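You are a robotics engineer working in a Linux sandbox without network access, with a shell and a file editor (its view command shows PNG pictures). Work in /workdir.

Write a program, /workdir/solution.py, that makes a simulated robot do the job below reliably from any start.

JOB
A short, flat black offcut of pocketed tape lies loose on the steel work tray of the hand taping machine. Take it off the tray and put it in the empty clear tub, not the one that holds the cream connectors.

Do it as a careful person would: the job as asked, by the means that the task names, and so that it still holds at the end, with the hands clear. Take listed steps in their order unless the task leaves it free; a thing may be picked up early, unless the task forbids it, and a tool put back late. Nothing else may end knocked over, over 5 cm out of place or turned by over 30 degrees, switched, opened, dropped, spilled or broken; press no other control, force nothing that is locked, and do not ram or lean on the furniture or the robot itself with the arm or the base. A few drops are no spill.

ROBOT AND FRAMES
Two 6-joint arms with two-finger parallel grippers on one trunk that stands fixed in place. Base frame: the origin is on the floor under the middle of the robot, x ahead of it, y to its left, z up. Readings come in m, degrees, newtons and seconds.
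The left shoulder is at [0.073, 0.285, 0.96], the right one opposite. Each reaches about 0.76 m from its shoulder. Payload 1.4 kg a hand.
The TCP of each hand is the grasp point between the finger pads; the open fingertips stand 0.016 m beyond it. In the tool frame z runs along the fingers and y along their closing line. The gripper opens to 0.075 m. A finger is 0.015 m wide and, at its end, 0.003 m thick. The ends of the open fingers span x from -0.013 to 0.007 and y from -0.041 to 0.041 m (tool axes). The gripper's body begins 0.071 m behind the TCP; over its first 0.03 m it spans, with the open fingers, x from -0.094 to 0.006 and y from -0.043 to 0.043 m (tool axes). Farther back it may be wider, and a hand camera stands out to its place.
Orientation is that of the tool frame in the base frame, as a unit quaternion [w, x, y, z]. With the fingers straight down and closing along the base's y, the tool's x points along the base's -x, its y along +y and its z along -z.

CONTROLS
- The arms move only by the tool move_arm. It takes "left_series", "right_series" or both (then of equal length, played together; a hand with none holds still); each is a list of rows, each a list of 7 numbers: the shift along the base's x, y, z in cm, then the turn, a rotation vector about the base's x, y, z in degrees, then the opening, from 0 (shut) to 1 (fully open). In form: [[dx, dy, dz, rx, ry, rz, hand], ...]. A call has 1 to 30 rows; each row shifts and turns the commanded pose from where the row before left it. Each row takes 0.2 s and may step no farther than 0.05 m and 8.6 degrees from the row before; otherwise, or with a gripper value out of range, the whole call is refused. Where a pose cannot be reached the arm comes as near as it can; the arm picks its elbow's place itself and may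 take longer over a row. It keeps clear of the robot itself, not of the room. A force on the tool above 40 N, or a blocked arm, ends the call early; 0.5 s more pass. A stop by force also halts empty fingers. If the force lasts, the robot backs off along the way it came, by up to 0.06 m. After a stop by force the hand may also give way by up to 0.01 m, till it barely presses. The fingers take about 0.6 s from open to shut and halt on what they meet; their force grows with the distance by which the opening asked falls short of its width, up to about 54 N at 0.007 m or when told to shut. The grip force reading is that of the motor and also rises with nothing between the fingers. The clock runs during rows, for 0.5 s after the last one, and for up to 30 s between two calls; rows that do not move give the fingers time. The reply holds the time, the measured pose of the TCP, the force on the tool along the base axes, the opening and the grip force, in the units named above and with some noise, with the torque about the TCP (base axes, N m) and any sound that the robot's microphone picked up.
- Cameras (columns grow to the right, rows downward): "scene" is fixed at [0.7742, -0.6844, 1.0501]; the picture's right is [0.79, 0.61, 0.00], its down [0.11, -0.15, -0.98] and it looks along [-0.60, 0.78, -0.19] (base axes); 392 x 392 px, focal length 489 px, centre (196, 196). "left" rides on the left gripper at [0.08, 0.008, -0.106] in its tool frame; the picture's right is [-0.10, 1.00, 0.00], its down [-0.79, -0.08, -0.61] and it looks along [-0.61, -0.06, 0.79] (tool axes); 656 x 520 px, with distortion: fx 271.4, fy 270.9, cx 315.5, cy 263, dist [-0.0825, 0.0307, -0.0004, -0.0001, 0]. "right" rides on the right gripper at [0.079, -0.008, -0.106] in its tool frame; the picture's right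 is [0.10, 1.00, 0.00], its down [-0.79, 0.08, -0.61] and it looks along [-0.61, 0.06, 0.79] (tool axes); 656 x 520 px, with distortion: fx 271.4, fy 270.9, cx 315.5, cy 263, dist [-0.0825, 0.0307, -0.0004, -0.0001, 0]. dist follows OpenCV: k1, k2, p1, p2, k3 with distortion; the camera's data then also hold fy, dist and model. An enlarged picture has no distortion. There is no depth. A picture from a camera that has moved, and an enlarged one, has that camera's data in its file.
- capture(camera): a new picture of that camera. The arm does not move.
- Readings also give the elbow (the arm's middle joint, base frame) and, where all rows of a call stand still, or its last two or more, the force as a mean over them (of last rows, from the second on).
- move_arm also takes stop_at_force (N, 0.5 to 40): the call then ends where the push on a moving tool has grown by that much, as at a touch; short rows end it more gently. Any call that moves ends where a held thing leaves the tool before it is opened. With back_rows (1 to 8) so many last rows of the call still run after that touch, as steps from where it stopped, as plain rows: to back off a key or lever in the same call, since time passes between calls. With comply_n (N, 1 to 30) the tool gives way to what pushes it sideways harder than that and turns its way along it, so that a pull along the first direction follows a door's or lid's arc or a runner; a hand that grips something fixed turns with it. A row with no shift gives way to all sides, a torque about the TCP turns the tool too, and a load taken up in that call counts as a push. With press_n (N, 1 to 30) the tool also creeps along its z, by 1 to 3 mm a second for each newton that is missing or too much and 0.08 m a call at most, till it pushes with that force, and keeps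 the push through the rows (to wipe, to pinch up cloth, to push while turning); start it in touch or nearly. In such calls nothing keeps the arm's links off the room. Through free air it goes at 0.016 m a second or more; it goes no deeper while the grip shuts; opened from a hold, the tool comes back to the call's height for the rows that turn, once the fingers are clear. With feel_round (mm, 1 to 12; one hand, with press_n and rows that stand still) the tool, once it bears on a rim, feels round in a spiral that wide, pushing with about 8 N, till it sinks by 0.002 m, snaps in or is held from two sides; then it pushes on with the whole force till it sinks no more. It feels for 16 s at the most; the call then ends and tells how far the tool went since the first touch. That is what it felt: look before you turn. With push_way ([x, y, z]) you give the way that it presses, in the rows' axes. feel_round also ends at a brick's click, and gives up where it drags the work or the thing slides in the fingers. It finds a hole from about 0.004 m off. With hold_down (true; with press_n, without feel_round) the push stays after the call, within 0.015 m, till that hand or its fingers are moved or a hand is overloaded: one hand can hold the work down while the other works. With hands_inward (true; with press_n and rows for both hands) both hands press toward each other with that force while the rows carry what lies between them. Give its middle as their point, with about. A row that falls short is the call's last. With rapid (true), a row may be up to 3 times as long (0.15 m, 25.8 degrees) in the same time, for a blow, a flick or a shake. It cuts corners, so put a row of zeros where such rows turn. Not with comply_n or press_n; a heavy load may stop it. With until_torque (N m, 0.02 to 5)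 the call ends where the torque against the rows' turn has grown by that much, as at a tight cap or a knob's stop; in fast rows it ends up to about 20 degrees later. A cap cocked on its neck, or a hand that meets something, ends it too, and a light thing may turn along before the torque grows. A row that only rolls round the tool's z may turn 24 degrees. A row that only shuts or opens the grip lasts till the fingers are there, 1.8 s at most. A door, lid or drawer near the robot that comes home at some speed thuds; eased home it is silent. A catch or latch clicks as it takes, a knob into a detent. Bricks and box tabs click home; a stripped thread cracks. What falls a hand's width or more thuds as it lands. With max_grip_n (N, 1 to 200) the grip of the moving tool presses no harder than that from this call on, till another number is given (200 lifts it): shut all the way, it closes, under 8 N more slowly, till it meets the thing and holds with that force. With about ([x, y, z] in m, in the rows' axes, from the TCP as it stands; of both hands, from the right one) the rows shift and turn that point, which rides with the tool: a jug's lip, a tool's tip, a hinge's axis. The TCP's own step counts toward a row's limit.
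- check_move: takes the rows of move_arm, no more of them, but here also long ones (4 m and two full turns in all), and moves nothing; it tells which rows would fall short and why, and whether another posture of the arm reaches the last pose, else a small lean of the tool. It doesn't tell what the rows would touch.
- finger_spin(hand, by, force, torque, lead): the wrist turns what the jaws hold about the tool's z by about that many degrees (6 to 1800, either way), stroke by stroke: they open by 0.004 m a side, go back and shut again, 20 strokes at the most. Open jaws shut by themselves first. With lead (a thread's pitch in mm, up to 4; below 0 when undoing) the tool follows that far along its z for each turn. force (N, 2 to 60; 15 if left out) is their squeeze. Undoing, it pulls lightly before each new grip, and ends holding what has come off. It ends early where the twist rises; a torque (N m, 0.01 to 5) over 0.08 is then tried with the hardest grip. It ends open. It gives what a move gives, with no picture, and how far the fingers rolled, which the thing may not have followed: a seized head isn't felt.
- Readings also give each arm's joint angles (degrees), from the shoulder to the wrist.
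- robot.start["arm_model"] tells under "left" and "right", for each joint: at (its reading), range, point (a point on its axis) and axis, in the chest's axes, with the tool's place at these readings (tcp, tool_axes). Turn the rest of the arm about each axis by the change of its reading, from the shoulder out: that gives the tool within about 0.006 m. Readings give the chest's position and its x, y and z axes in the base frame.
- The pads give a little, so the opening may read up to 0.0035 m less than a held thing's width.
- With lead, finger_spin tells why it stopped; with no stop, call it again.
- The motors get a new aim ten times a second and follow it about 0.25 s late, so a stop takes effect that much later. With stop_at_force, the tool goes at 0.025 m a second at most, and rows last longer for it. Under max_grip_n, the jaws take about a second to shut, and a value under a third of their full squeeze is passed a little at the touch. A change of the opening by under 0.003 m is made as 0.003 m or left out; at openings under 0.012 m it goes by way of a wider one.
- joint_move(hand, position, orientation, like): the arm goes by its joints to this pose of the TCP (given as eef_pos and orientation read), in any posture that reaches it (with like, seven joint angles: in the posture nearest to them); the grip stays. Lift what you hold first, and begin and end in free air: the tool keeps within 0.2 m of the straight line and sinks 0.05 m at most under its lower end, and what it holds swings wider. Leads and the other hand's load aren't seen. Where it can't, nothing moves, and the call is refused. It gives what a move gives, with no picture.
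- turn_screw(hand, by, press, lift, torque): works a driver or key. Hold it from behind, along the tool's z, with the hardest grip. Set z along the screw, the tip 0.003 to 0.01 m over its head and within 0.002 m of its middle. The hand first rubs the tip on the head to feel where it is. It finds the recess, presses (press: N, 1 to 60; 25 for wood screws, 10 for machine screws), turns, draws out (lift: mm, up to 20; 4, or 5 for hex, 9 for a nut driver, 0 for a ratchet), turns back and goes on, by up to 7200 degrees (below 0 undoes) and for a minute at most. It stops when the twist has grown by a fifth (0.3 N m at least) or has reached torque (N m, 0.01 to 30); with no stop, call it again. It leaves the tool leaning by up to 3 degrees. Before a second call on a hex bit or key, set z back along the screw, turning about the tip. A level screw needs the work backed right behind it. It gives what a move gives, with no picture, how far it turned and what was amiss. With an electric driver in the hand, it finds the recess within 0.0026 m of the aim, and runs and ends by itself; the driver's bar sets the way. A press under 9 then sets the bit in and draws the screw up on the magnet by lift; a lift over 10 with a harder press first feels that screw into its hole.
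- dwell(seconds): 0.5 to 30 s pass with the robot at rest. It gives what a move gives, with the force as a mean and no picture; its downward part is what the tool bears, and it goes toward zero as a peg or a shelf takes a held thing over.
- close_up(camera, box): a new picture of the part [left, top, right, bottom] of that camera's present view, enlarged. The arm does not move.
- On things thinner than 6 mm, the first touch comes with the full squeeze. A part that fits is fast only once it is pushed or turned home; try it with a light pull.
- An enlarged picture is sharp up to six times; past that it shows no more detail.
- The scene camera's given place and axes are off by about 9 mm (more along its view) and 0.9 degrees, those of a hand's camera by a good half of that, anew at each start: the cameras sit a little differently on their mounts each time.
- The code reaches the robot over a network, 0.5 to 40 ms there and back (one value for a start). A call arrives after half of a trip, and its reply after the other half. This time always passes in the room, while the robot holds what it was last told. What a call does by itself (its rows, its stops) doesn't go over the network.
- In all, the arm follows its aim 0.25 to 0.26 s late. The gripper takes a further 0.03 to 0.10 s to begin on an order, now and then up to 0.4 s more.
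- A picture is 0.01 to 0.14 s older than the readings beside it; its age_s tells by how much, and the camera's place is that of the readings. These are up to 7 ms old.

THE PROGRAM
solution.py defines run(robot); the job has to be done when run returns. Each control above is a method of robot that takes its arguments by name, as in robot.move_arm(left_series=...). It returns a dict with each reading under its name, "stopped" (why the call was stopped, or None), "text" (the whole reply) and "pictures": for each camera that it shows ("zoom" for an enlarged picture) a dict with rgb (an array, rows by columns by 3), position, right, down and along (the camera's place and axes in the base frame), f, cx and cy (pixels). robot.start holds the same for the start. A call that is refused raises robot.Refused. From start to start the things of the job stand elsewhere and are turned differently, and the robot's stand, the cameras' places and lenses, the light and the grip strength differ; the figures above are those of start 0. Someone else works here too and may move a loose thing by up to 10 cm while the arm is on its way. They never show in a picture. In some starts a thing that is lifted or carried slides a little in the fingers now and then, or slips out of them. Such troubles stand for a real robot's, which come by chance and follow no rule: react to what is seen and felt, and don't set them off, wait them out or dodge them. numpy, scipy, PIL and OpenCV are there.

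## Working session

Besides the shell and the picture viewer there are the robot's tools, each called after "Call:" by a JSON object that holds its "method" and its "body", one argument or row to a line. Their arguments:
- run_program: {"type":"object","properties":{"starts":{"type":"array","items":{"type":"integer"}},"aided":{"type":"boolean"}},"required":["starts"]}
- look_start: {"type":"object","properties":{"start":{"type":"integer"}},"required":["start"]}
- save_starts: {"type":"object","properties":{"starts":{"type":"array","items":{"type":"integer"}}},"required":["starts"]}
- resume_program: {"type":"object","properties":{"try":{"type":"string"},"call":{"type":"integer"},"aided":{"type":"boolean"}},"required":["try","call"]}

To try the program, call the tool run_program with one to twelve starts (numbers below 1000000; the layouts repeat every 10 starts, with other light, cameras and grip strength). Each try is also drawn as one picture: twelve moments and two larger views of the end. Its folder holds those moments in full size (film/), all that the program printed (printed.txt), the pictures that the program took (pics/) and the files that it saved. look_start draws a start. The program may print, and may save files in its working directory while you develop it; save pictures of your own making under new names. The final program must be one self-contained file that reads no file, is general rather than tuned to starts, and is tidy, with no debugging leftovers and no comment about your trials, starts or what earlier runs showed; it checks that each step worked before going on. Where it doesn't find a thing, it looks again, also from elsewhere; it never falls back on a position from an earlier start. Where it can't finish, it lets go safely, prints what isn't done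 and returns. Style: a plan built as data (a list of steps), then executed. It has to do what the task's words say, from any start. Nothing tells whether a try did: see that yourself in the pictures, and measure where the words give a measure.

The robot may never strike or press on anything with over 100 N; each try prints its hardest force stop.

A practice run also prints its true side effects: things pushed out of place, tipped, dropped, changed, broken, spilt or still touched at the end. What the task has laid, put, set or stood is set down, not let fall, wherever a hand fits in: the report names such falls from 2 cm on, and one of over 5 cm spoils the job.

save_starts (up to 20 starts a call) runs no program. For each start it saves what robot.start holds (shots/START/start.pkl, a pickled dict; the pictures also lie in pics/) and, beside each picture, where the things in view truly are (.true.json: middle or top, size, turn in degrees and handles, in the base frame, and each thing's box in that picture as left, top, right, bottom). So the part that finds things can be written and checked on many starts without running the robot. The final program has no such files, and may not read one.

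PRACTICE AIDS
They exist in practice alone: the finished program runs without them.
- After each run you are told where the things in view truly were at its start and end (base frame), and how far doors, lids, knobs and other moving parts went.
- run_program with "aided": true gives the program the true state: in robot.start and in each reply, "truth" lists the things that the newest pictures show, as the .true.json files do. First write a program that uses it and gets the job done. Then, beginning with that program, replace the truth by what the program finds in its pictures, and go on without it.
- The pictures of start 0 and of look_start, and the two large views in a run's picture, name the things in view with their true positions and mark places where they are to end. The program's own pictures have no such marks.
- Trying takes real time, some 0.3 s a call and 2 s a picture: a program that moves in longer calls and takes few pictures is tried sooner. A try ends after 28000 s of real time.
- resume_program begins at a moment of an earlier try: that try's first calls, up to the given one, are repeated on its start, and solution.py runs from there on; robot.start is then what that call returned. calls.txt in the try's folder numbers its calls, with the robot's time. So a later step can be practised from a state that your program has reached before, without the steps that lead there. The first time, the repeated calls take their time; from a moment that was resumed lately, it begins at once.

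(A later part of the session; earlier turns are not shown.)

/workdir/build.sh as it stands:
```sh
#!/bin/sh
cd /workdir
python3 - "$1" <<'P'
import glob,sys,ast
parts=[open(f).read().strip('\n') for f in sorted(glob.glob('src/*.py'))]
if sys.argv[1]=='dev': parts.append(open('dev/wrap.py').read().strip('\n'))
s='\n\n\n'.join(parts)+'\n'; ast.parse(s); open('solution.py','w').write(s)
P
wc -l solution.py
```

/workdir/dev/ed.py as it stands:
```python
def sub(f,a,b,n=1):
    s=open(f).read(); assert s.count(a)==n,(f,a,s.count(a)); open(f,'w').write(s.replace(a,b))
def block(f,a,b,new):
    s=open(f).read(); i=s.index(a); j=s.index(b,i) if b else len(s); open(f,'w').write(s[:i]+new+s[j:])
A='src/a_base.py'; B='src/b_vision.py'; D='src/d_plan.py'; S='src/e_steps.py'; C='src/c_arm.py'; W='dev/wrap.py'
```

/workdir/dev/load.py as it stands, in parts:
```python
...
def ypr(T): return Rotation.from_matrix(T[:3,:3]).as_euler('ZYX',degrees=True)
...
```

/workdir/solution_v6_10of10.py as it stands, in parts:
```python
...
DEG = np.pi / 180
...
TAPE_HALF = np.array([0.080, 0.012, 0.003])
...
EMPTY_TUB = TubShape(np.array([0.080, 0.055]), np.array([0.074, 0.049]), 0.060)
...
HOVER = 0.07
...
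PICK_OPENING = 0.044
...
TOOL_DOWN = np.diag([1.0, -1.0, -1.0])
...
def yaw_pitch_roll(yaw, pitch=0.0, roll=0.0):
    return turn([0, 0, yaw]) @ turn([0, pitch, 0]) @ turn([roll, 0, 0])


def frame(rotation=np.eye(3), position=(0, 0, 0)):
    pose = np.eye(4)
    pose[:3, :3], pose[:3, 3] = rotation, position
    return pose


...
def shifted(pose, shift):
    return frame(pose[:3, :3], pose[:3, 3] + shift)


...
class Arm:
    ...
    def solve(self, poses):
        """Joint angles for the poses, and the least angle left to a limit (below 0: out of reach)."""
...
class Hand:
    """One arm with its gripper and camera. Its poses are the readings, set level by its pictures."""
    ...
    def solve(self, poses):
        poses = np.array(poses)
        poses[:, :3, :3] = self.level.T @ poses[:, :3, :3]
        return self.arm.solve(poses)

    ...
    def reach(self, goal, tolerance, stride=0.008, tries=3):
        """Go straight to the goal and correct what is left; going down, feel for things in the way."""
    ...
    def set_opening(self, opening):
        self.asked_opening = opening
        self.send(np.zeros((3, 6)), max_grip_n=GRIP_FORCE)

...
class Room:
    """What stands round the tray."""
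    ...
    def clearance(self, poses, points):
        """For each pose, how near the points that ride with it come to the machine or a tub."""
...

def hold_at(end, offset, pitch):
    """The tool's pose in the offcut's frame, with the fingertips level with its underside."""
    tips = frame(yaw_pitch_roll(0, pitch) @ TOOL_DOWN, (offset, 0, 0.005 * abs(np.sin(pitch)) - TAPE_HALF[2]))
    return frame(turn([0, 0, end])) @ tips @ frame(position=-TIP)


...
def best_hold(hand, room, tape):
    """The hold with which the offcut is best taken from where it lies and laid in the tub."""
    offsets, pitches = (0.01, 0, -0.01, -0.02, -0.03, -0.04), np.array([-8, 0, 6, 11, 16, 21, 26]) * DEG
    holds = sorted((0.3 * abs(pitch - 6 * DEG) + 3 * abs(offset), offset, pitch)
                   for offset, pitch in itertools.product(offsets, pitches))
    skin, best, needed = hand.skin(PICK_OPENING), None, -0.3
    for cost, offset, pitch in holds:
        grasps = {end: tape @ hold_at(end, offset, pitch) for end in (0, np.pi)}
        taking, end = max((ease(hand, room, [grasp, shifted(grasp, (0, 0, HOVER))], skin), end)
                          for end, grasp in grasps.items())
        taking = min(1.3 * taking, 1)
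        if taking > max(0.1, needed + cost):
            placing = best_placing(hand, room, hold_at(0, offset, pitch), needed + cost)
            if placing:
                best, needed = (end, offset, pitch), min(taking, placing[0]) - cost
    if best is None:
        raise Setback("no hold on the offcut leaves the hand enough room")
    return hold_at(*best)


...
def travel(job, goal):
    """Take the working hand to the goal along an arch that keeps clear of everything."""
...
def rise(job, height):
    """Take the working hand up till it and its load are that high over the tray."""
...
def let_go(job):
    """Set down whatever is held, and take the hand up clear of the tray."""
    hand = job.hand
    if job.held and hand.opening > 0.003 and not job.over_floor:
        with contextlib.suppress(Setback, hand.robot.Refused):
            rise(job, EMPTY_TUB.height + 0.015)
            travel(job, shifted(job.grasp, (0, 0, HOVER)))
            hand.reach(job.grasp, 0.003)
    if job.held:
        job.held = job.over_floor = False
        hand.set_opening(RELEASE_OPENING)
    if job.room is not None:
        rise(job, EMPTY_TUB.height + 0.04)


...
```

Call:
{"method": "run_program", "body": {
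  "starts": [1210,2321,3432,4543,5654,6765,7876,8987,9098,10109,11210,12321]
}}

```text
start 1210: the program ran to its end; ended at 102 s after 49 calls; force stops 0; side effects: none; picture: runs/024_start1210/film.png
truly, at the start (base frame, m): tape sample middle [0.38, -0.175, 0.739], turned -73.0 degrees; near hand taper reject tub middle [0.492, -0.16, 0.766], turned 96.0 degrees; bent-pin connector middle [0.418, 0.045, 0.747], turned -83.0 degrees; near hand taper feed button middle [0.198, -0.09, 0.718], slid to -0.0 (shut 0.0, open 0.004); bent-pin connector middle [0.418, 0.083, 0.747], turned -84.0 degrees; connector middle [0.413, 0.124, 0.747], turned -84.0 degrees; connector feed tub middle [0.44, 0.105, 0.758], turned -86.0 degrees; bent-pin connector middle [0.469, 0.048, 0.747], turned -95.0 degrees; bent-pin connector middle [0.466, 0.087, 0.747], turned -91.0 degrees; connector middle [0.411, 0.163, 0.747], turned -77.0 degrees; connector middle [0.462, 0.128, 0.747], turned -86.0 degrees; connector middle [0.461, 0.166, 0.747], turned -77.0 degrees
truly, at the end (base frame, m): tape sample middle [0.504, -0.081, 0.762], turned -114.0 degrees; near hand taper reject tub middle [0.503, -0.082, 0.766], turned 95.0 degrees; bent-pin connector middle [0.418, 0.045, 0.747], turned -83.0 degrees; bent-pin connector middle [0.469, 0.048, 0.747], turned -95.0 degrees; bent-pin connector middle [0.418, 0.083, 0.747], turned -84.0 degrees; bent-pin connector middle [0.466, 0.087, 0.747], turned -91.0 degrees; connector feed tub middle [0.44, 0.105, 0.758], turned -86.0 degrees; connector middle [0.413, 0.124, 0.747], turned -84.0 degrees; connector middle [0.462, 0.128, 0.747], turned -86.0 degrees; near hand taper feed button middle [0.198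, -0.09, 0.718], slid to -0.0 (shut 0.0, open 0.004); connector middle [0.411, 0.163, 0.747], turned -77.0 degrees; connector middle [0.461, 0.166, 0.747], turned -77.0 degrees
truly, parts that move: near hand taper feed button slides from 0 (shut) to 4 (open) mm: -0 at the start, -0 to -0 on the way, -0 at the end; near hand taper power switch turns from -25 (shut) to 25 (open) degrees: 25 at the start, 25 to 25 on the way, 25 at the end; near hand taper heat dial turns from 0 (shut) to 210 (open) degrees: 140 at the start, 140 to 140 on the way, 140 at the end; near hand taper sealing head slides from 0 (shut) to 11 (open) mm: -0 at the start, -0 to -0 on the way, -0 at the end
Setback in 'approach the offcut': the tub has moved
Done: the offcut lies in the empty tub.

start 2321: the program ran to its end; ended at 90 s after 47 calls; force stops 0; side effects: none; picture: runs/024_start2321/film.png
truly, at the start (base frame, m): tape sample middle [0.427, -0.08, 0.739], turned 103.0 degrees; near hand taper reject tub middle [0.573, -0.095, 0.766], turned -98.0 degrees; near hand taper feed button middle [0.248, -0.04, 0.718], slid to -0.0 (shut 0.0, open 0.004); bent-pin connector middle [0.468, 0.12, 0.747], turned -83.0 degrees; bent-pin connector middle [0.468, 0.158, 0.747], turned -84.0 degrees; connector middle [0.463, 0.199, 0.747], turned -84.0 degrees; connector feed tub middle [0.49, 0.18, 0.758], turned -86.0 degrees; bent-pin connector middle [0.519, 0.123, 0.747], turned -95.0 degrees; connector middle [0.461, 0.238, 0.747], turned -77.0 degrees; bent-pin connector middle [0.516, 0.162, 0.747], turned -91.0 degrees; connector middle [0.512, 0.203, 0.747], turned -86.0 degrees; connector middle [0.511, 0.241, 0.747], turned -77.0 degrees
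truly, at the end (base frame, m): tape sample middle [0.572, -0.097, 0.762], turned 52.0 degrees; near hand taper reject tub middle [0.571, -0.098, 0.766], turned -98.0 degrees; bent-pin connector middle [0.468, 0.12, 0.747], turned -83.0 degrees; bent-pin connector middle [0.519, 0.123, 0.747], turned -95.0 degrees; bent-pin connector middle [0.468, 0.158, 0.747], turned -84.0 degrees; bent-pin connector middle [0.516, 0.162, 0.747], turned -91.0 degrees; connector feed tub middle [0.49, 0.18, 0.758], turned -86.0 degrees; near hand taper feed button middle [0.248, -0.04, 0.718], slid to -0.0 (shut 0.0, open 0.004); connector middle [0.463, 0.199, 0.747], turned -84.0 degrees; connector middle [0.512, 0.203, 0.747], turned -86.0 degrees; connector middle [0.461, 0.238, 0.747], turned -77.0 degrees; connector middle [0.511, 0.241, 0.747], turned -77.0 degrees
truly, parts that move: near hand taper feed button slides from 0 (shut) to 4 (open) mm: -0 at the start, -0 to -0 on the way, -0 at the end
Setback in 'line up over the offcut': the offcut is no longer where it was
Done: the offcut lies in the empty tub.

start 3432: the program ran to its end; ended at 62 s after 35 calls; force stops 0; side effects: none; picture: runs/024_start3432/film.png
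truly, at the start (base frame, m): tape sample middle [0.445, -0.024, 0.739], turned -64.0 degrees; near hand taper reject tub middle [0.58, 0.024, 0.766], turned 101.0 degrees; near hand taper feed button middle [0.248, -0.04, 0.718], slid to -0.0 (shut 0.0, open 0.004); bent-pin connector middle [0.468, 0.189, 0.747], turned -83.0 degrees; bent-pin connector middle [0.468, 0.227, 0.747], turned -84.0 degrees; connector middle [0.463, 0.268, 0.747], turned -84.0 degrees; connector feed tub middle [0.49, 0.249, 0.758], turned -86.0 degrees; bent-pin connector middle [0.519, 0.192, 0.747], turned -95.0 degrees; bent-pin connector middle [0.516, 0.231, 0.747], turned -91.0 degrees; connector middle [0.461, 0.307, 0.747], turned -77.0 degrees; connector middle [0.512, 0.272, 0.747], turned -86.0 degrees; connector middle [0.511, 0.31, 0.747], turned -77.0 degrees
truly, at the end (base frame, m): tape sample middle [0.58, 0.027, 0.762], turned -50.0 degrees; near hand taper reject tub middle [0.578, 0.028, 0.766], turned 100.0 degrees; bent-pin connector middle [0.468, 0.189, 0.747], turned -83.0 degrees; near hand taper feed button middle [0.248, -0.04, 0.718], slid to -0.0 (shut 0.0, open 0.004); bent-pin connector middle [0.519, 0.192, 0.747], turned -95.0 degrees; bent-pin connector middle [0.468, 0.227, 0.747], turned -84.0 degrees; bent-pin connector middle [0.516, 0.231, 0.747], turned -91.0 degrees; connector middle [0.463, 0.268, 0.747], turned -84.0 degrees; connector middle [0.461, 0.307, 0.747], turned -77.0 degrees; connector feed tub middle [0.49, 0.249, 0.758], turned -86.0 degrees; connector middle [0.512, 0.272, 0.747], turned -86.0 degrees; connector middle [0.511, 0.31, 0.747], turned -77.0 degrees
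truly, parts that move: near hand taper feed button slides from 0 (shut) to 4 (open) mm: -0 at the start, -0 to -0 on the way, -0 at the end
Done: the offcut lies in the empty tub.

start 4543: the program ran to its end; ended at 63 s after 36 calls; force stops 0; side effects: none; picture: runs/024_start4543/film.png
truly, at the start (base frame, m): tape sample middle [0.432, -0.013, 0.739], turned 59.0 degrees; near hand taper reject tub middle [0.575, -0.046, 0.766], turned -93.0 degrees; near hand taper feed button middle [0.248, -0.04, 0.718], slid to -0.0 (shut 0.0, open 0.004); bent-pin connector middle [0.468, 0.119, 0.747], turned -83.0 degrees; bent-pin connector middle [0.468, 0.157, 0.747], turned -84.0 degrees; connector middle [0.463, 0.198, 0.747], turned -84.0 degrees; connector feed tub middle [0.49, 0.179, 0.758], turned -86.0 degrees; connector middle [0.461, 0.237, 0.747], turned -77.0 degrees; bent-pin connector middle [0.519, 0.122, 0.747], turned -95.0 degrees; bent-pin connector middle [0.516, 0.161, 0.747], turned -91.0 degrees; connector middle [0.512, 0.202, 0.747], turned -86.0 degrees; connector middle [0.511, 0.24, 0.747], turned -77.0 degrees
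truly, at the end (base frame, m): tape sample middle [0.574, -0.049, 0.762], turned 58.0 degrees; near hand taper reject tub middle [0.573, -0.051, 0.766], turned -93.0 degrees; bent-pin connector middle [0.468, 0.119, 0.747], turned -83.0 degrees; bent-pin connector middle [0.519, 0.122, 0.747], turned -95.0 degrees; bent-pin connector middle [0.468, 0.157, 0.747], turned -84.0 degrees; bent-pin connector middle [0.516, 0.161, 0.747], turned -91.0 degrees; connector feed tub middle [0.49, 0.179, 0.758], turned -86.0 degrees; near hand taper feed button middle [0.248, -0.04, 0.718], slid to -0.0 (shut 0.0, open 0.004); connector middle [0.463, 0.198, 0.747], turned -84.0 degrees; connector middle [0.512, 0.202, 0.747], turned -86.0 degrees; connector middle [0.461, 0.237, 0.747], turned -77.0 degrees; connector middle [0.511, 0.24, 0.747], turned -77.0 degrees
truly, parts that move: near hand taper feed button slides from 0 (shut) to 4 (open) mm: -0 at the start, -0 to -0 on the way, -0 at the end
Done: the offcut lies in the empty tub.

start 5654: the program ran to its end; ended at 64 s after 36 calls; force stops 0; side effects: none; picture: runs/024_start5654/film.png
truly, at the start (base frame, m): tape sample middle [0.45, -0.093, 0.739], turned -90.0 degrees; near hand taper reject tub middle [0.567, -0.099, 0.766], turned 104.0 degrees; near hand taper feed button middle [0.248, -0.09, 0.718], slid to -0.0 (shut 0.0, open 0.004); bent-pin connector middle [0.468, 0.057, 0.747], turned -83.0 degrees; bent-pin connector middle [0.468, 0.095, 0.747], turned -84.0 degrees; connector middle [0.463, 0.136, 0.747], turned -84.0 degrees; connector middle [0.461, 0.175, 0.747], turned -77.0 degrees; connector feed tub middle [0.49, 0.117, 0.758], turned -86.0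 degrees; bent-pin connector middle [0.519, 0.06, 0.747], turned -95.0 degrees; bent-pin connector middle [0.516, 0.099, 0.747], turned -91.0 degrees; connector middle [0.512, 0.14, 0.747], turned -86.0 degrees; connector middle [0.511, 0.178, 0.747], turned -77.0 degrees
truly, at the end (base frame, m): tape sample middle [0.566, -0.097, 0.762], turned -46.0 degrees; near hand taper reject tub middle [0.564, -0.096, 0.766], turned 104.0 degrees; bent-pin connector middle [0.468, 0.057, 0.747], turned -83.0 degrees; bent-pin connector middle [0.519, 0.06, 0.747], turned -95.0 degrees; bent-pin connector middle [0.468, 0.095, 0.747], turned -84.0 degrees; bent-pin connector middle [0.516, 0.099, 0.747], turned -91.0 degrees; connector feed tub middle [0.49, 0.117, 0.758], turned -86.0 degrees; connector middle [0.463, 0.136, 0.747], turned -84.0 degrees; near hand taper feed button middle [0.248, -0.09, 0.718], slid to -0.0 (shut 0.0, open 0.004); connector middle [0.512, 0.14, 0.747], turned -86.0 degrees; connector middle [0.461, 0.175, 0.747], turned -77.0 degrees; connector middle [0.511, 0.178, 0.747], turned -77.0 degrees
truly, parts that move: near hand taper feed button slides from 0 (shut) to 4 (open) mm: -0 at the start, -0 to -0 on the way, -0 at the end
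Done: the offcut lies in the empty tub.

start 6765: the program ran to its end; ended at 114 s after 58 calls; force stops 0; side effects: none; picture: runs/024_start6765/film.png
truly, at the start (base frame, m): tape sample middle [0.464, -0.087, 0.739], turned -105.0 degrees; near hand taper reject tub middle [0.579, -0.079, 0.766], turned -101.0 degrees; near hand taper feed button middle [0.248, -0.04, 0.718], slid to -0.0 (shut 0.0, open 0.004); bent-pin connector middle [0.468, 0.114, 0.747], turned -83.0 degrees; bent-pin connector middle [0.468, 0.152, 0.747], turned -84.0 degrees; connector middle [0.463, 0.193, 0.747], turned -84.0 degrees; connector feed tub middle [0.49, 0.174, 0.758], turned -86.0 degrees; connector middle [0.461, 0.232, 0.747], turned -77.0 degrees; bent-pin connector middle [0.519, 0.117, 0.747], turned -95.0 degrees; bent-pin connector middle [0.516, 0.156, 0.747], turned -91.0 degrees; connector middle [0.512, 0.197, 0.747], turned -86.0 degrees; connector middle [0.511, 0.235, 0.747], turned -77.0 degrees
truly, at the end (base frame, m): tape sample middle [0.562, -0.055, 0.762], turned -131.0 degrees; near hand taper reject tub middle [0.56, -0.056, 0.766], turned -102.0 degrees; bent-pin connector middle [0.468, 0.114, 0.747], turned -83.0 degrees; bent-pin connector middle [0.519, 0.117, 0.747], turned -95.0 degrees; bent-pin connector middle [0.468, 0.152, 0.747], turned -84.0 degrees; bent-pin connector middle [0.516, 0.156, 0.747], turned -91.0 degrees; connector feed tub middle [0.49, 0.174, 0.758], turned -86.0 degrees; near hand taper feed button middle [0.248, -0.04, 0.718], slid to -0.0 (shut 0.0, open 0.004); connector middle [0.463, 0.193, 0.747], turned -84.0 degrees; connector middle [0.512, 0.197, 0.747], turned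 -86.0 degrees; connector middle [0.461, 0.232, 0.747], turned -77.0 degrees; connector middle [0.511, 0.235, 0.747], turned -77.0 degrees
truly, parts that move: near hand taper feed button slides from 0 (shut) to 4 (open) mm: -0 at the start, -0 to -0 on the way, -0 at the end
Setback in 'approach the offcut': the tub has moved
Setback in 'choose a hold': no hold on the offcut leaves the hand enough room
Done: the offcut lies in the empty tub.

start 7876: the program ran to its end; ended at 88 s after 45 calls; force stops 0; side effects: none; picture: runs/024_start7876/film.png
truly, at the start (base frame, m): tape sample middle [0.429, -0.084, 0.739], turned -63.0 degrees; near hand taper reject tub middle [0.556, -0.096, 0.766], turned -80.0 degrees; near hand taper feed button middle [0.248, -0.09, 0.718], slid to -0.0 (shut 0.0, open 0.004); bent-pin connector middle [0.468, 0.062, 0.747], turned -83.0 degrees; bent-pin connector middle [0.468, 0.1, 0.747], turned -84.0 degrees; connector middle [0.463, 0.141, 0.747], turned -84.0 degrees; connector middle [0.461, 0.18, 0.747], turned -77.0 degrees; connector feed tub middle [0.49, 0.122, 0.758], turned -86.0 degrees; bent-pin connector middle [0.516, 0.104, 0.747], turned -91.0 degrees; bent-pin connector middle [0.519, 0.065, 0.747], turned -95.0 degrees; connector middle [0.512, 0.145, 0.747], turned -86.0 degrees; connector middle [0.511, 0.183, 0.747], turned -77.0 degrees
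truly, at the end (base frame, m): tape sample middle [0.556, -0.096, 0.762], turned 129.0 degrees; near hand taper reject tub middle [0.555, -0.095, 0.766], turned -80.0 degrees; bent-pin connector middle [0.468, 0.062, 0.747], turned -83.0 degrees; bent-pin connector middle [0.519, 0.065, 0.747], turned -95.0 degrees; bent-pin connector middle [0.468, 0.1, 0.747], turned -84.0 degrees; bent-pin connector middle [0.516, 0.104, 0.747], turned -91.0 degrees; connector feed tub middle [0.49, 0.122, 0.758], turned -86.0 degrees; near hand taper feed button middle [0.248, -0.09, 0.718], slid to -0.0 (shut 0.0, open 0.004); connector middle [0.463, 0.141, 0.747], turned -84.0 degrees; connector middle [0.512, 0.145, 0.747], turned -86.0 degrees; connector middle [0.461, 0.18, 0.747], turned -77.0 degrees; connector middle [0.511, 0.183, 0.747], turned -77.0 degrees
truly, parts that move: near hand taper feed button slides from 0 (shut) to 4 (open) mm: -0 at the start, -0 to -0 on the way, -0 at the end; near hand taper power switch turns from -25 (shut) to 25 (open) degrees: 25 at the start, 25 to 25 on the way, 25 at the end
Setback in 'line up over the offcut': the offcut has moved
Done: the offcut lies in the empty tub.

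start 8987: the program ran to its end; ended at 64 s after 36 calls; force stops 0; side effects: none; picture: runs/024_start8987/film.png
truly, at the start (base frame, m): tape sample middle [0.381, -0.021, 0.739], turned -62.0 degrees; near hand taper reject tub middle [0.525, -0.048, 0.766], turned -93.0 degrees; bent-pin connector middle [0.418, 0.155, 0.747], turned -84.0 degrees; bent-pin connector middle [0.418, 0.117, 0.747], turned -83.0 degrees; connector middle [0.413, 0.196, 0.747], turned -84.0 degrees; connector feed tub middle [0.44, 0.177, 0.758], turned -86.0 degrees; connector middle [0.411, 0.235, 0.747], turned -77.0 degrees; bent-pin connector middle [0.466, 0.159, 0.747], turned -91.0 degrees; bent-pin connector middle [0.469, 0.12, 0.747], turned -95.0 degrees; connector middle [0.462, 0.2, 0.747], turned -86.0 degrees; connector middle [0.461, 0.238, 0.747], turned -77.0 degrees; near hand taper feed button middle [0.198, -0.09, 0.718], slid to -0.0 (shut 0.0, open 0.004)
truly, at the end (base frame, m): tape sample middle [0.524, -0.05, 0.762], turned 58.0 degrees; near hand taper reject tub middle [0.523, -0.051, 0.766], turned -93.0 degrees; bent-pin connector middle [0.418, 0.117, 0.747], turned -83.0 degrees; bent-pin connector middle [0.469, 0.12, 0.747], turned -95.0 degrees; near hand taper feed button middle [0.198, -0.09, 0.718], slid to -0.0 (shut 0.0, open 0.004); bent-pin connector middle [0.418, 0.155, 0.747], turned -84.0 degrees; connector middle [0.411, 0.235, 0.747], turned -77.0 degrees; connector middle [0.413, 0.196, 0.747], turned -84.0 degrees; bent-pin connector middle [0.466, 0.159, 0.747], turned -91.0 degrees; connector feed tub middle [0.44, 0.177, 0.758], turned -86.0 degrees; connector middle [0.461, 0.238, 0.747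], turned -77.0 degrees; connector middle [0.462, 0.2, 0.747], turned -86.0 degrees; near hand taper sealing head middle [0.28, 0.58, 0.774], slid to -0.0 (shut 0.0, open 0.011); near hand taper power switch middle [0.467, 0.58, 0.915], turned to 25.0 degrees (shut -25.0, open 25.0); near hand taper heat dial middle [0.469, 0.57, 0.825], turned to 140.0 degrees (shut 0.0, open 210.0)
truly, parts that move: near hand taper feed button slides from 0 (shut) to 4 (open) mm: -0 at the start, -0 to -0 on the way, -0 at the end; near hand taper sealing head slides from 0 (shut) to 11 (open) mm: -0 at the start, -0 to -0 on the way, -0 at the end; near hand taper heat dial turns from 0 (shut) to 210 (open) degrees: 140 at the start, 140 to 140 on the way, 140 at the end; near hand taper power switch turns from -25 (shut) to 25 (open) degrees: 25 at the start, 25 to 25 on the way, 25 at the end
Done: the offcut lies in the empty tub.

start 9098: the program ran to its end; ended at 74 s after 37 calls; force stops 0; side effects: none; picture: runs/024_start9098/film.png
truly, at the start (base frame, m): tape sample middle [0.462, -0.065, 0.739], turned -77.0 degrees; near hand taper reject tub middle [0.575, 0.023, 0.766], turned -93.0 degrees; bent-pin connector middle [0.468, 0.188, 0.747], turned -83.0 degrees; bent-pin connector middle [0.468, 0.226, 0.747], turned -84.0 degrees; near hand taper feed button middle [0.248, -0.04, 0.718], slid to -0.0 (shut 0.0, open 0.004); connector middle [0.463, 0.267, 0.747], turned -84.0 degrees; bent-pin connector middle [0.519, 0.191, 0.747], turned -95.0 degrees; connector feed tub middle [0.49, 0.248, 0.758], turned -86.0 degrees; bent-pin connector middle [0.516, 0.23, 0.747], turned -91.0 degrees; connector middle [0.461, 0.306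, 0.747], turned -77.0 degrees; connector middle [0.512, 0.271, 0.747], turned -86.0 degrees; connector middle [0.511, 0.309, 0.747], turned -77.0 degrees
truly, at the end (base frame, m): tape sample middle [0.581, 0.016, 0.763], turned 116.0 degrees; near hand taper reject tub middle [0.582, 0.014, 0.766], turned -93.0 degrees; bent-pin connector middle [0.468, 0.188, 0.747], turned -83.0 degrees; near hand taper feed button middle [0.248, -0.04, 0.718], slid to -0.0 (shut 0.0, open 0.004); bent-pin connector middle [0.519, 0.191, 0.747], turned -95.0 degrees; bent-pin connector middle [0.468, 0.226, 0.747], turned -84.0 degrees; bent-pin connector middle [0.516, 0.23, 0.747], turned -91.0 degrees; connector middle [0.463, 0.267, 0.747], turned -84.0 degrees; connector middle [0.461, 0.306, 0.747], turned -77.0 degrees; connector feed tub middle [0.49, 0.248, 0.758], turned -86.0 degrees; connector middle [0.512, 0.271, 0.747], turned -86.0 degrees; connector middle [0.511, 0.309, 0.747], turned -77.0 degrees
truly, parts that move: near hand taper feed button slides from 0 (shut) to 4 (open) mm: -0 at the start, -0 to -0 on the way, -0 at the end
Done: the offcut lies in the empty tub.

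start 10109: the program ran to its end; ended at 131 s after 68 calls; force stops 0; side effects: none; picture: runs/024_start10109/film.png
truly, at the start (base frame, m): tape sample middle [0.371, -0.092, 0.739], turned -72.0 degrees; near hand taper reject tub middle [0.516, -0.057, 0.766], turned -108.0 degrees; bent-pin connector middle [0.418, 0.142, 0.747], turned -83.0 degrees; bent-pin connector middle [0.418, 0.18, 0.747], turned -84.0 degrees; connector middle [0.413, 0.221, 0.747], turned -84.0 degrees; connector feed tub middle [0.44, 0.202, 0.758], turned -86.0 degrees; bent-pin connector middle [0.469, 0.145, 0.747], turned -95.0 degrees; bent-pin connector middle [0.466, 0.184, 0.747], turned -91.0 degrees; connector middle [0.411, 0.26, 0.747], turned -77.0 degrees; connector middle [0.462, 0.225, 0.747], turned -86.0 degrees; connector middle [0.461, 0.263, 0.747], turned -77.0 degrees; near hand taper feed button middle [0.198, -0.09, 0.718], slid to -0.0 (shut 0.0, open 0.004)
truly, at the end (base frame, m): tape sample middle [0.52, -0.062, 0.762], turned 102.0 degrees; near hand taper reject tub middle [0.521, -0.064, 0.766], turned -108.0 degrees; near hand taper feed button middle [0.198, -0.09, 0.718], slid to -0.0 (shut 0.0, open 0.004); bent-pin connector middle [0.418, 0.142, 0.747], turned -83.0 degrees; connector middle [0.411, 0.26, 0.747], turned -77.0 degrees; connector middle [0.413, 0.221, 0.747], turned -84.0 degrees; bent-pin connector middle [0.469, 0.145, 0.747], turned -95.0 degrees; bent-pin connector middle [0.418, 0.18, 0.747], turned -84.0 degrees; connector feed tub middle [0.44, 0.202, 0.758], turned -86.0 degrees; bent-pin connector middle [0.466, 0.184, 0.747], turned -91.0 degrees; connector middle [0.461, 0.263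, 0.747], turned -77.0 degrees; connector middle [0.462, 0.225, 0.747], turned -86.0 degrees
truly, parts that move: near hand taper feed button slides from 0 (shut) to 4 (open) mm: -0 at the start, -0 to -0 on the way, -0 at the end; near hand taper heat dial turns from 0 (shut) to 210 (open) degrees: 140 at the start, 140 to 140 on the way, 140 at the end
Setback in 'lower one end into the tub': the right arm was stopped: stopped in row 5 (right hand): the held thing left the tool; the commanded pose is now the measured one
Setback in 'carry it to the empty tub': the offcut is not between the fingers
Done: the offcut lies in the empty tub.

start 11210: the program ran to its end; ended at 65 s after 33 calls; force stops 0; side effects: none; picture: runs/024_start11210/film.png
truly, at the start (base frame, m): tape sample middle [0.38, -0.175, 0.739], turned -73.0 degrees; near hand taper reject tub middle [0.492, -0.16, 0.766], turned 96.0 degrees; bent-pin connector middle [0.418, 0.045, 0.747], turned -83.0 degrees; bent-pin connector middle [0.418, 0.083, 0.747], turned -84.0 degrees; connector middle [0.413, 0.124, 0.747], turned -84.0 degrees; near hand taper feed button middle [0.198, -0.09, 0.718], slid to -0.0 (shut 0.0, open 0.004); connector feed tub middle [0.44, 0.105, 0.758], turned -86.0 degrees; connector middle [0.411, 0.163, 0.747], turned -77.0 degrees; bent-pin connector middle [0.469, 0.048, 0.747], turned -95.0 degrees; bent-pin connector middle [0.466, 0.087, 0.747], turned -91.0 degrees; connector middle [0.462, 0.128, 0.747], turned -86.0 degrees; connector middle [0.461, 0.166, 0.747], turned -77.0 degrees
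truly, at the end (base frame, m): tape sample middle [0.487, -0.159, 0.762], turned 127.0 degrees; near hand taper reject tub middle [0.486, -0.158, 0.766], turned 97.0 degrees; bent-pin connector middle [0.418, 0.045, 0.747], turned -83.0 degrees; bent-pin connector middle [0.469, 0.048, 0.747], turned -95.0 degrees; bent-pin connector middle [0.418, 0.083, 0.747], turned -84.0 degrees; bent-pin connector middle [0.466, 0.087, 0.747], turned -91.0 degrees; connector feed tub middle [0.44, 0.105, 0.758], turned -86.0 degrees; connector middle [0.413, 0.124, 0.747], turned -84.0 degrees; near hand taper feed button middle [0.198, -0.09, 0.718], slid to -0.0 (shut 0.0, open 0.004); connector middle [0.462, 0.128, 0.747], turned -86.0 degrees; connector middle [0.411, 0.163, 0.747], turned -77.0 degrees; connector middle [0.461, 0.166, 0.747], turned -77.0 degrees
truly, parts that move: near hand taper feed button slides from 0 (shut) to 4 (open) mm: -0 at the start, -0 to -0 on the way, -0 at the end; near hand taper power switch turns from -25 (shut) to 25 (open) degrees: 25 at the start, 25 to 25 on the way, 25 at the end; near hand taper heat dial turns from 0 (shut) to 210 (open) degrees: 140 at the start, 140 to 140 on the way, 140 at the end
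Done: the offcut lies in the empty tub.

start 12321: the program ran to its end; ended at 67 s after 36 calls; force stops 0; side effects: none; picture: runs/024_start12321/film.png
truly, at the start (base frame, m): tape sample middle [0.427, -0.08, 0.739], turned 103.0 degrees; near hand taper reject tub middle [0.573, -0.095, 0.766], turned -98.0 degrees; near hand taper feed button middle [0.248, -0.04, 0.718], slid to -0.0 (shut 0.0, open 0.004); bent-pin connector middle [0.468, 0.12, 0.747], turned -83.0 degrees; bent-pin connector middle [0.468, 0.158, 0.747], turned -84.0 degrees; connector middle [0.463, 0.199, 0.747], turned -84.0 degrees; connector feed tub middle [0.49, 0.18, 0.758], turned -86.0 degrees; connector middle [0.461, 0.238, 0.747], turned -77.0 degrees; bent-pin connector middle [0.519, 0.123, 0.747], turned -95.0 degrees; bent-pin connector middle [0.516, 0.162, 0.747], turned -91.0 degrees; connector middle [0.512, 0.203, 0.747], turned -86.0 degrees; connector middle [0.511, 0.241, 0.747], turned -77.0 degrees
truly, at the end (base frame, m): tape sample middle [0.57, -0.1, 0.762], turned -128.0 degrees; near hand taper reject tub middle [0.568, -0.101, 0.766], turned -98.0 degrees; bent-pin connector middle [0.468, 0.12, 0.747], turned -83.0 degrees; bent-pin connector middle [0.519, 0.123, 0.747], turned -95.0 degrees; bent-pin connector middle [0.468, 0.158, 0.747], turned -84.0 degrees; bent-pin connector middle [0.516, 0.162, 0.747], turned -91.0 degrees; connector feed tub middle [0.49, 0.18, 0.758], turned -86.0 degrees; near hand taper feed button middle [0.248, -0.04, 0.718], slid to -0.0 (shut 0.0, open 0.004); connector middle [0.463, 0.199, 0.747], turned -84.0 degrees; connector middle [0.512, 0.203, 0.747], turned -86.0 degrees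; connector middle [0.461, 0.238, 0.747], turned -77.0 degrees; connector middle [0.511, 0.241, 0.747], turned -77.0 degrees
truly, parts that move: near hand taper feed button slides from 0 (shut) to 4 (open) mm: -0 at the start, -0 to -0 on the way, -0 at the end
Done: the offcut lies in the empty tub.
```

View /workdir/runs/024_start10109/film.png

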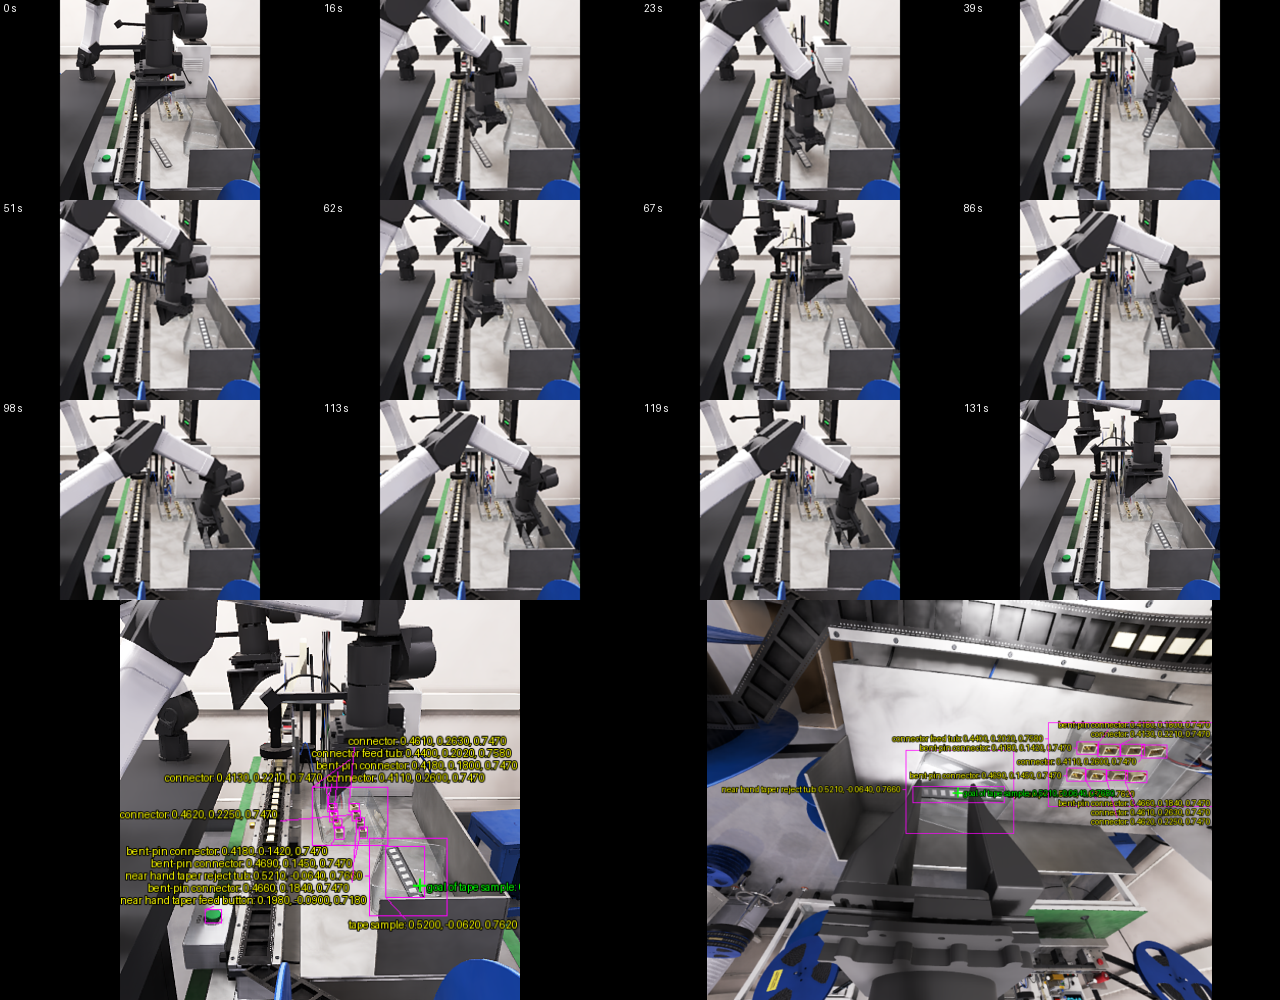

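View /workdir/runs/024_start6765/film.png

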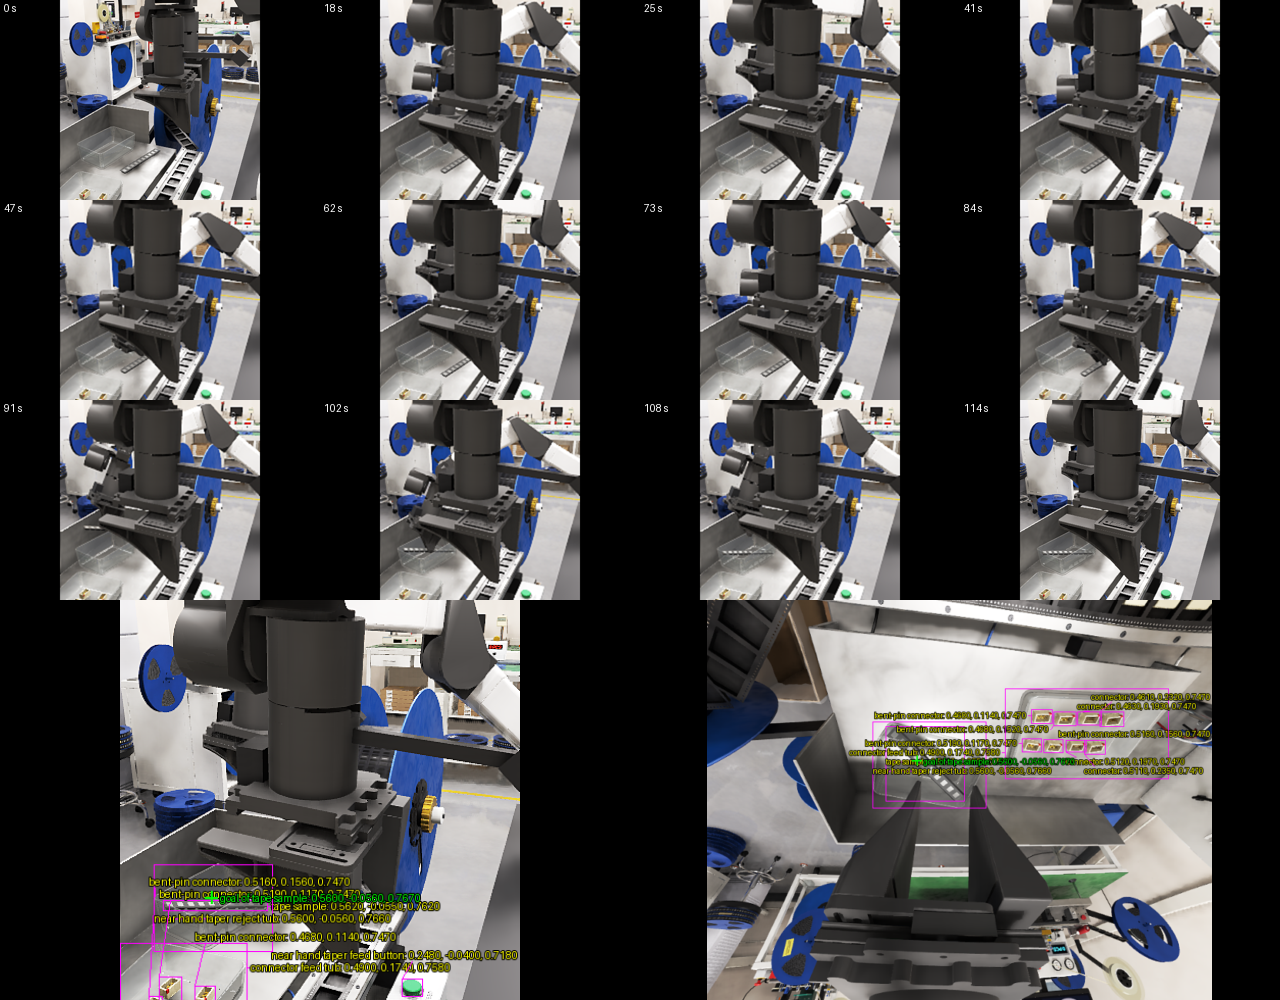

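```bash
cd /workdir && cmp solution.py solution_v6_10of10.py && cmp solution.py runs/024_start10109/solution.py && echo same && cut -c1-140 runs/024_start10109/calls.txt | sed -n 22,50p; ls runs/024_start10109/pics | grep png | tr '\n' ' '
```

```text
same
22 44.3 s move_arm
23 50.9 s move_arm
24 53.2 s move_arm
25 55.1 s move_arm
26 57.1 s move_arm
27 58.4 s move_arm
28 61.1 s move_arm
29 62.4 s move_arm
30 66.8 s move_arm
31 66.8 s capture
32 67.4 s close_up
33 71.5 s close_up
34 71.6 s close_up
35 80.0 s move_arm
36 80.0 s close_up
37 81.9 s move_arm
38 83.4 s move_arm
39 84.5 s move_arm
40 85.7 s move_arm
41 85.7 s close_up
42 87.5 s move_arm
43 88.6 s move_arm
44 89.7 s move_arm
45 89.8 s close_up
46 91.2 s move_arm
47 92.4 s move_arm
48 92.4 s close_up
49 93.9 s move_arm
50 95.8 s move_arm
000_left.png 000_right.png 000_scene.png 004_right.png 005_zoom.png 006_zoom.png 009_right.png 010_zoom.png 012_zoom.png 014_zoom.png 022_zoom.png 026_zoom.png 040_right.png 041_zoom.png 043_zoom.png 044_zoom.png 047_zoom.png 053_zoom.png 057_zoom.png 061_zoom.png 067_zoom.png 069_zoom.png 073_zoom.png 079_zoom.png 084_zoom.png 
```

```bash
cd /workdir && cp -r src src_v6 && python3 - <<'P'
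exec(open('dev/ed.py').read())
sub(D,'''def hold_at(end, offset, pitch):
    """The tool's pose in the offcut's frame, with the fingertips level with its underside."""
    tips = frame(yaw_pitch_roll(0, pitch) @ TOOL_DOWN, (offset, 0, 0.005 * abs(np.sin(pitch)) - TAPE_HALF[2]))
''','''def hold_at(end, offset, pitch, roll=0.0):
    """The tool's pose in the offcut's frame, with the fingertips reaching down to its underside."""
    height = 0.005 * abs(np.sin(pitch)) - TAPE_HALF[1] * abs(np.sin(roll)) - TAPE_HALF[2]
    tips = frame(yaw_pitch_roll(0, pitch, roll) @ TOOL_DOWN, (offset, 0, height))
''')
sub(D,'''    holds = sorted((0.3 * abs(pitch - 6 * DEG) + 3 * abs(offset), offset, pitch)
                   for offset, pitch in itertools.product(offsets, pitches))
    skin, best, needed = hand.skin(PICK_OPENING), None, -0.3
    for cost, offset, pitch in holds:
        grasps = {end: tape @ hold_at(end, offset, pitch) for end in (0, np.pi)}
''','''    raised = (tape - room.tray)[2, 3] > 0.022    # only then is there room for one finger to go deeper
    rolls = np.array([0, -8, 8, -16, 16, -24, 24] if raised else [0]) * DEG
    holds = sorted((0.3 * abs(pitch - 6 * DEG) + 3 * abs(offset) + 0.8 * abs(roll), offset, pitch, roll)
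                   for offset, pitch, roll in itertools.product(offsets, pitches, rolls))
    skin, best, needed = hand.skin(PICK_OPENING), None, -0.3
    for cost, offset, pitch, roll in holds:
        grasps = {end: tape @ hold_at(end, offset, pitch, roll) for end in (0, np.pi)}
''')
sub(D,"best, needed = (end, offset, pitch), min","best, needed = (end, offset, pitch, roll), min")
sub(S,'''    if job.held and hand.opening > 0.003 and not job.over_floor:
        with contextlib.suppress(Setback, hand.robot.Refused):
            rise(job, EMPTY_TUB.height + 0.015)
            travel(job, shifted(job.grasp, (0, 0, HOVER)))
            hand.reach(job.grasp, 0.003)
''','''    if job.held and not job.over_floor:
        with contextlib.suppress(Setback, hand.robot.Refused):
            hand.set_opening(0)
            if hand.opening > 0.003:
                rise(job, EMPTY_TUB.height + 0.015)
                travel(job, shifted(job.grasp, (0, 0, HOVER)))
                hand.reach(job.grasp, 0.003)
''')
P
cat > dev/t61.py <<'P'
exec(open('/workdir/dev/lib2.py').read())
class R: pass
for run,lay,i in (('022_start52',2,19),('022_start53',3,None),('022_start57',7,None)):
    L=pickle.load(open('/workdir/runs/%s/log.pkl'%run,'rb'))
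    if i is None:
        k=[n for n,l in enumerate(L) if l['tag'].startswith('check')][0]; i=k+4
    r=R(); r.start=pickle.load(open('/workdir/shots/%d/start.pkl'%lay,'rb'))
    hand=Hand(r,'right'); room=Room(L[i]['button']); room.tub=L[i]['tub']; tape=L[i]['tape']
    t=time.time()
    try:
        h=best_hold(hand,room,tape); g=tape@h; ps=[g,shifted(g,(0,0,HOVER))]
        print(run,h[:3,3]*1000,ypr(h),'slack',hand.solve(ps)[1]/DEG,'clear',room.clearance(ps,hand.skin(PICK_OPENING))*1000,'%.1fs'%(time.time()-t))
    except Setback as e: print(run,e,'%.1fs'%(time.time()-t))
P
python3 dev/t61.py
```

```text
022_start52 [29.  -6.5  7.2] [180.   6. 156.] slack [8.  2.7] clear [ 5.1 16.9] 4.4s
022_start53 [ 6.1 -0.  13.9] [180.  16. 180.] slack [8.2 2.9] clear [ 5.2 25.8] 5.0s
022_start57 [-3.9  0.  13.9] [180.  16. 180.] slack [20.1 17.4] clear [ 8.6 29.5] 4.4s
```

```bash
cd /workdir && sed -i 's/^EARLY=0/EARLY=1/' dev/wrap.py && ./build.sh dev && sed -i 's/^EARLY=1/EARLY=0/' dev/wrap.py
```

```text
1451 solution.py
```

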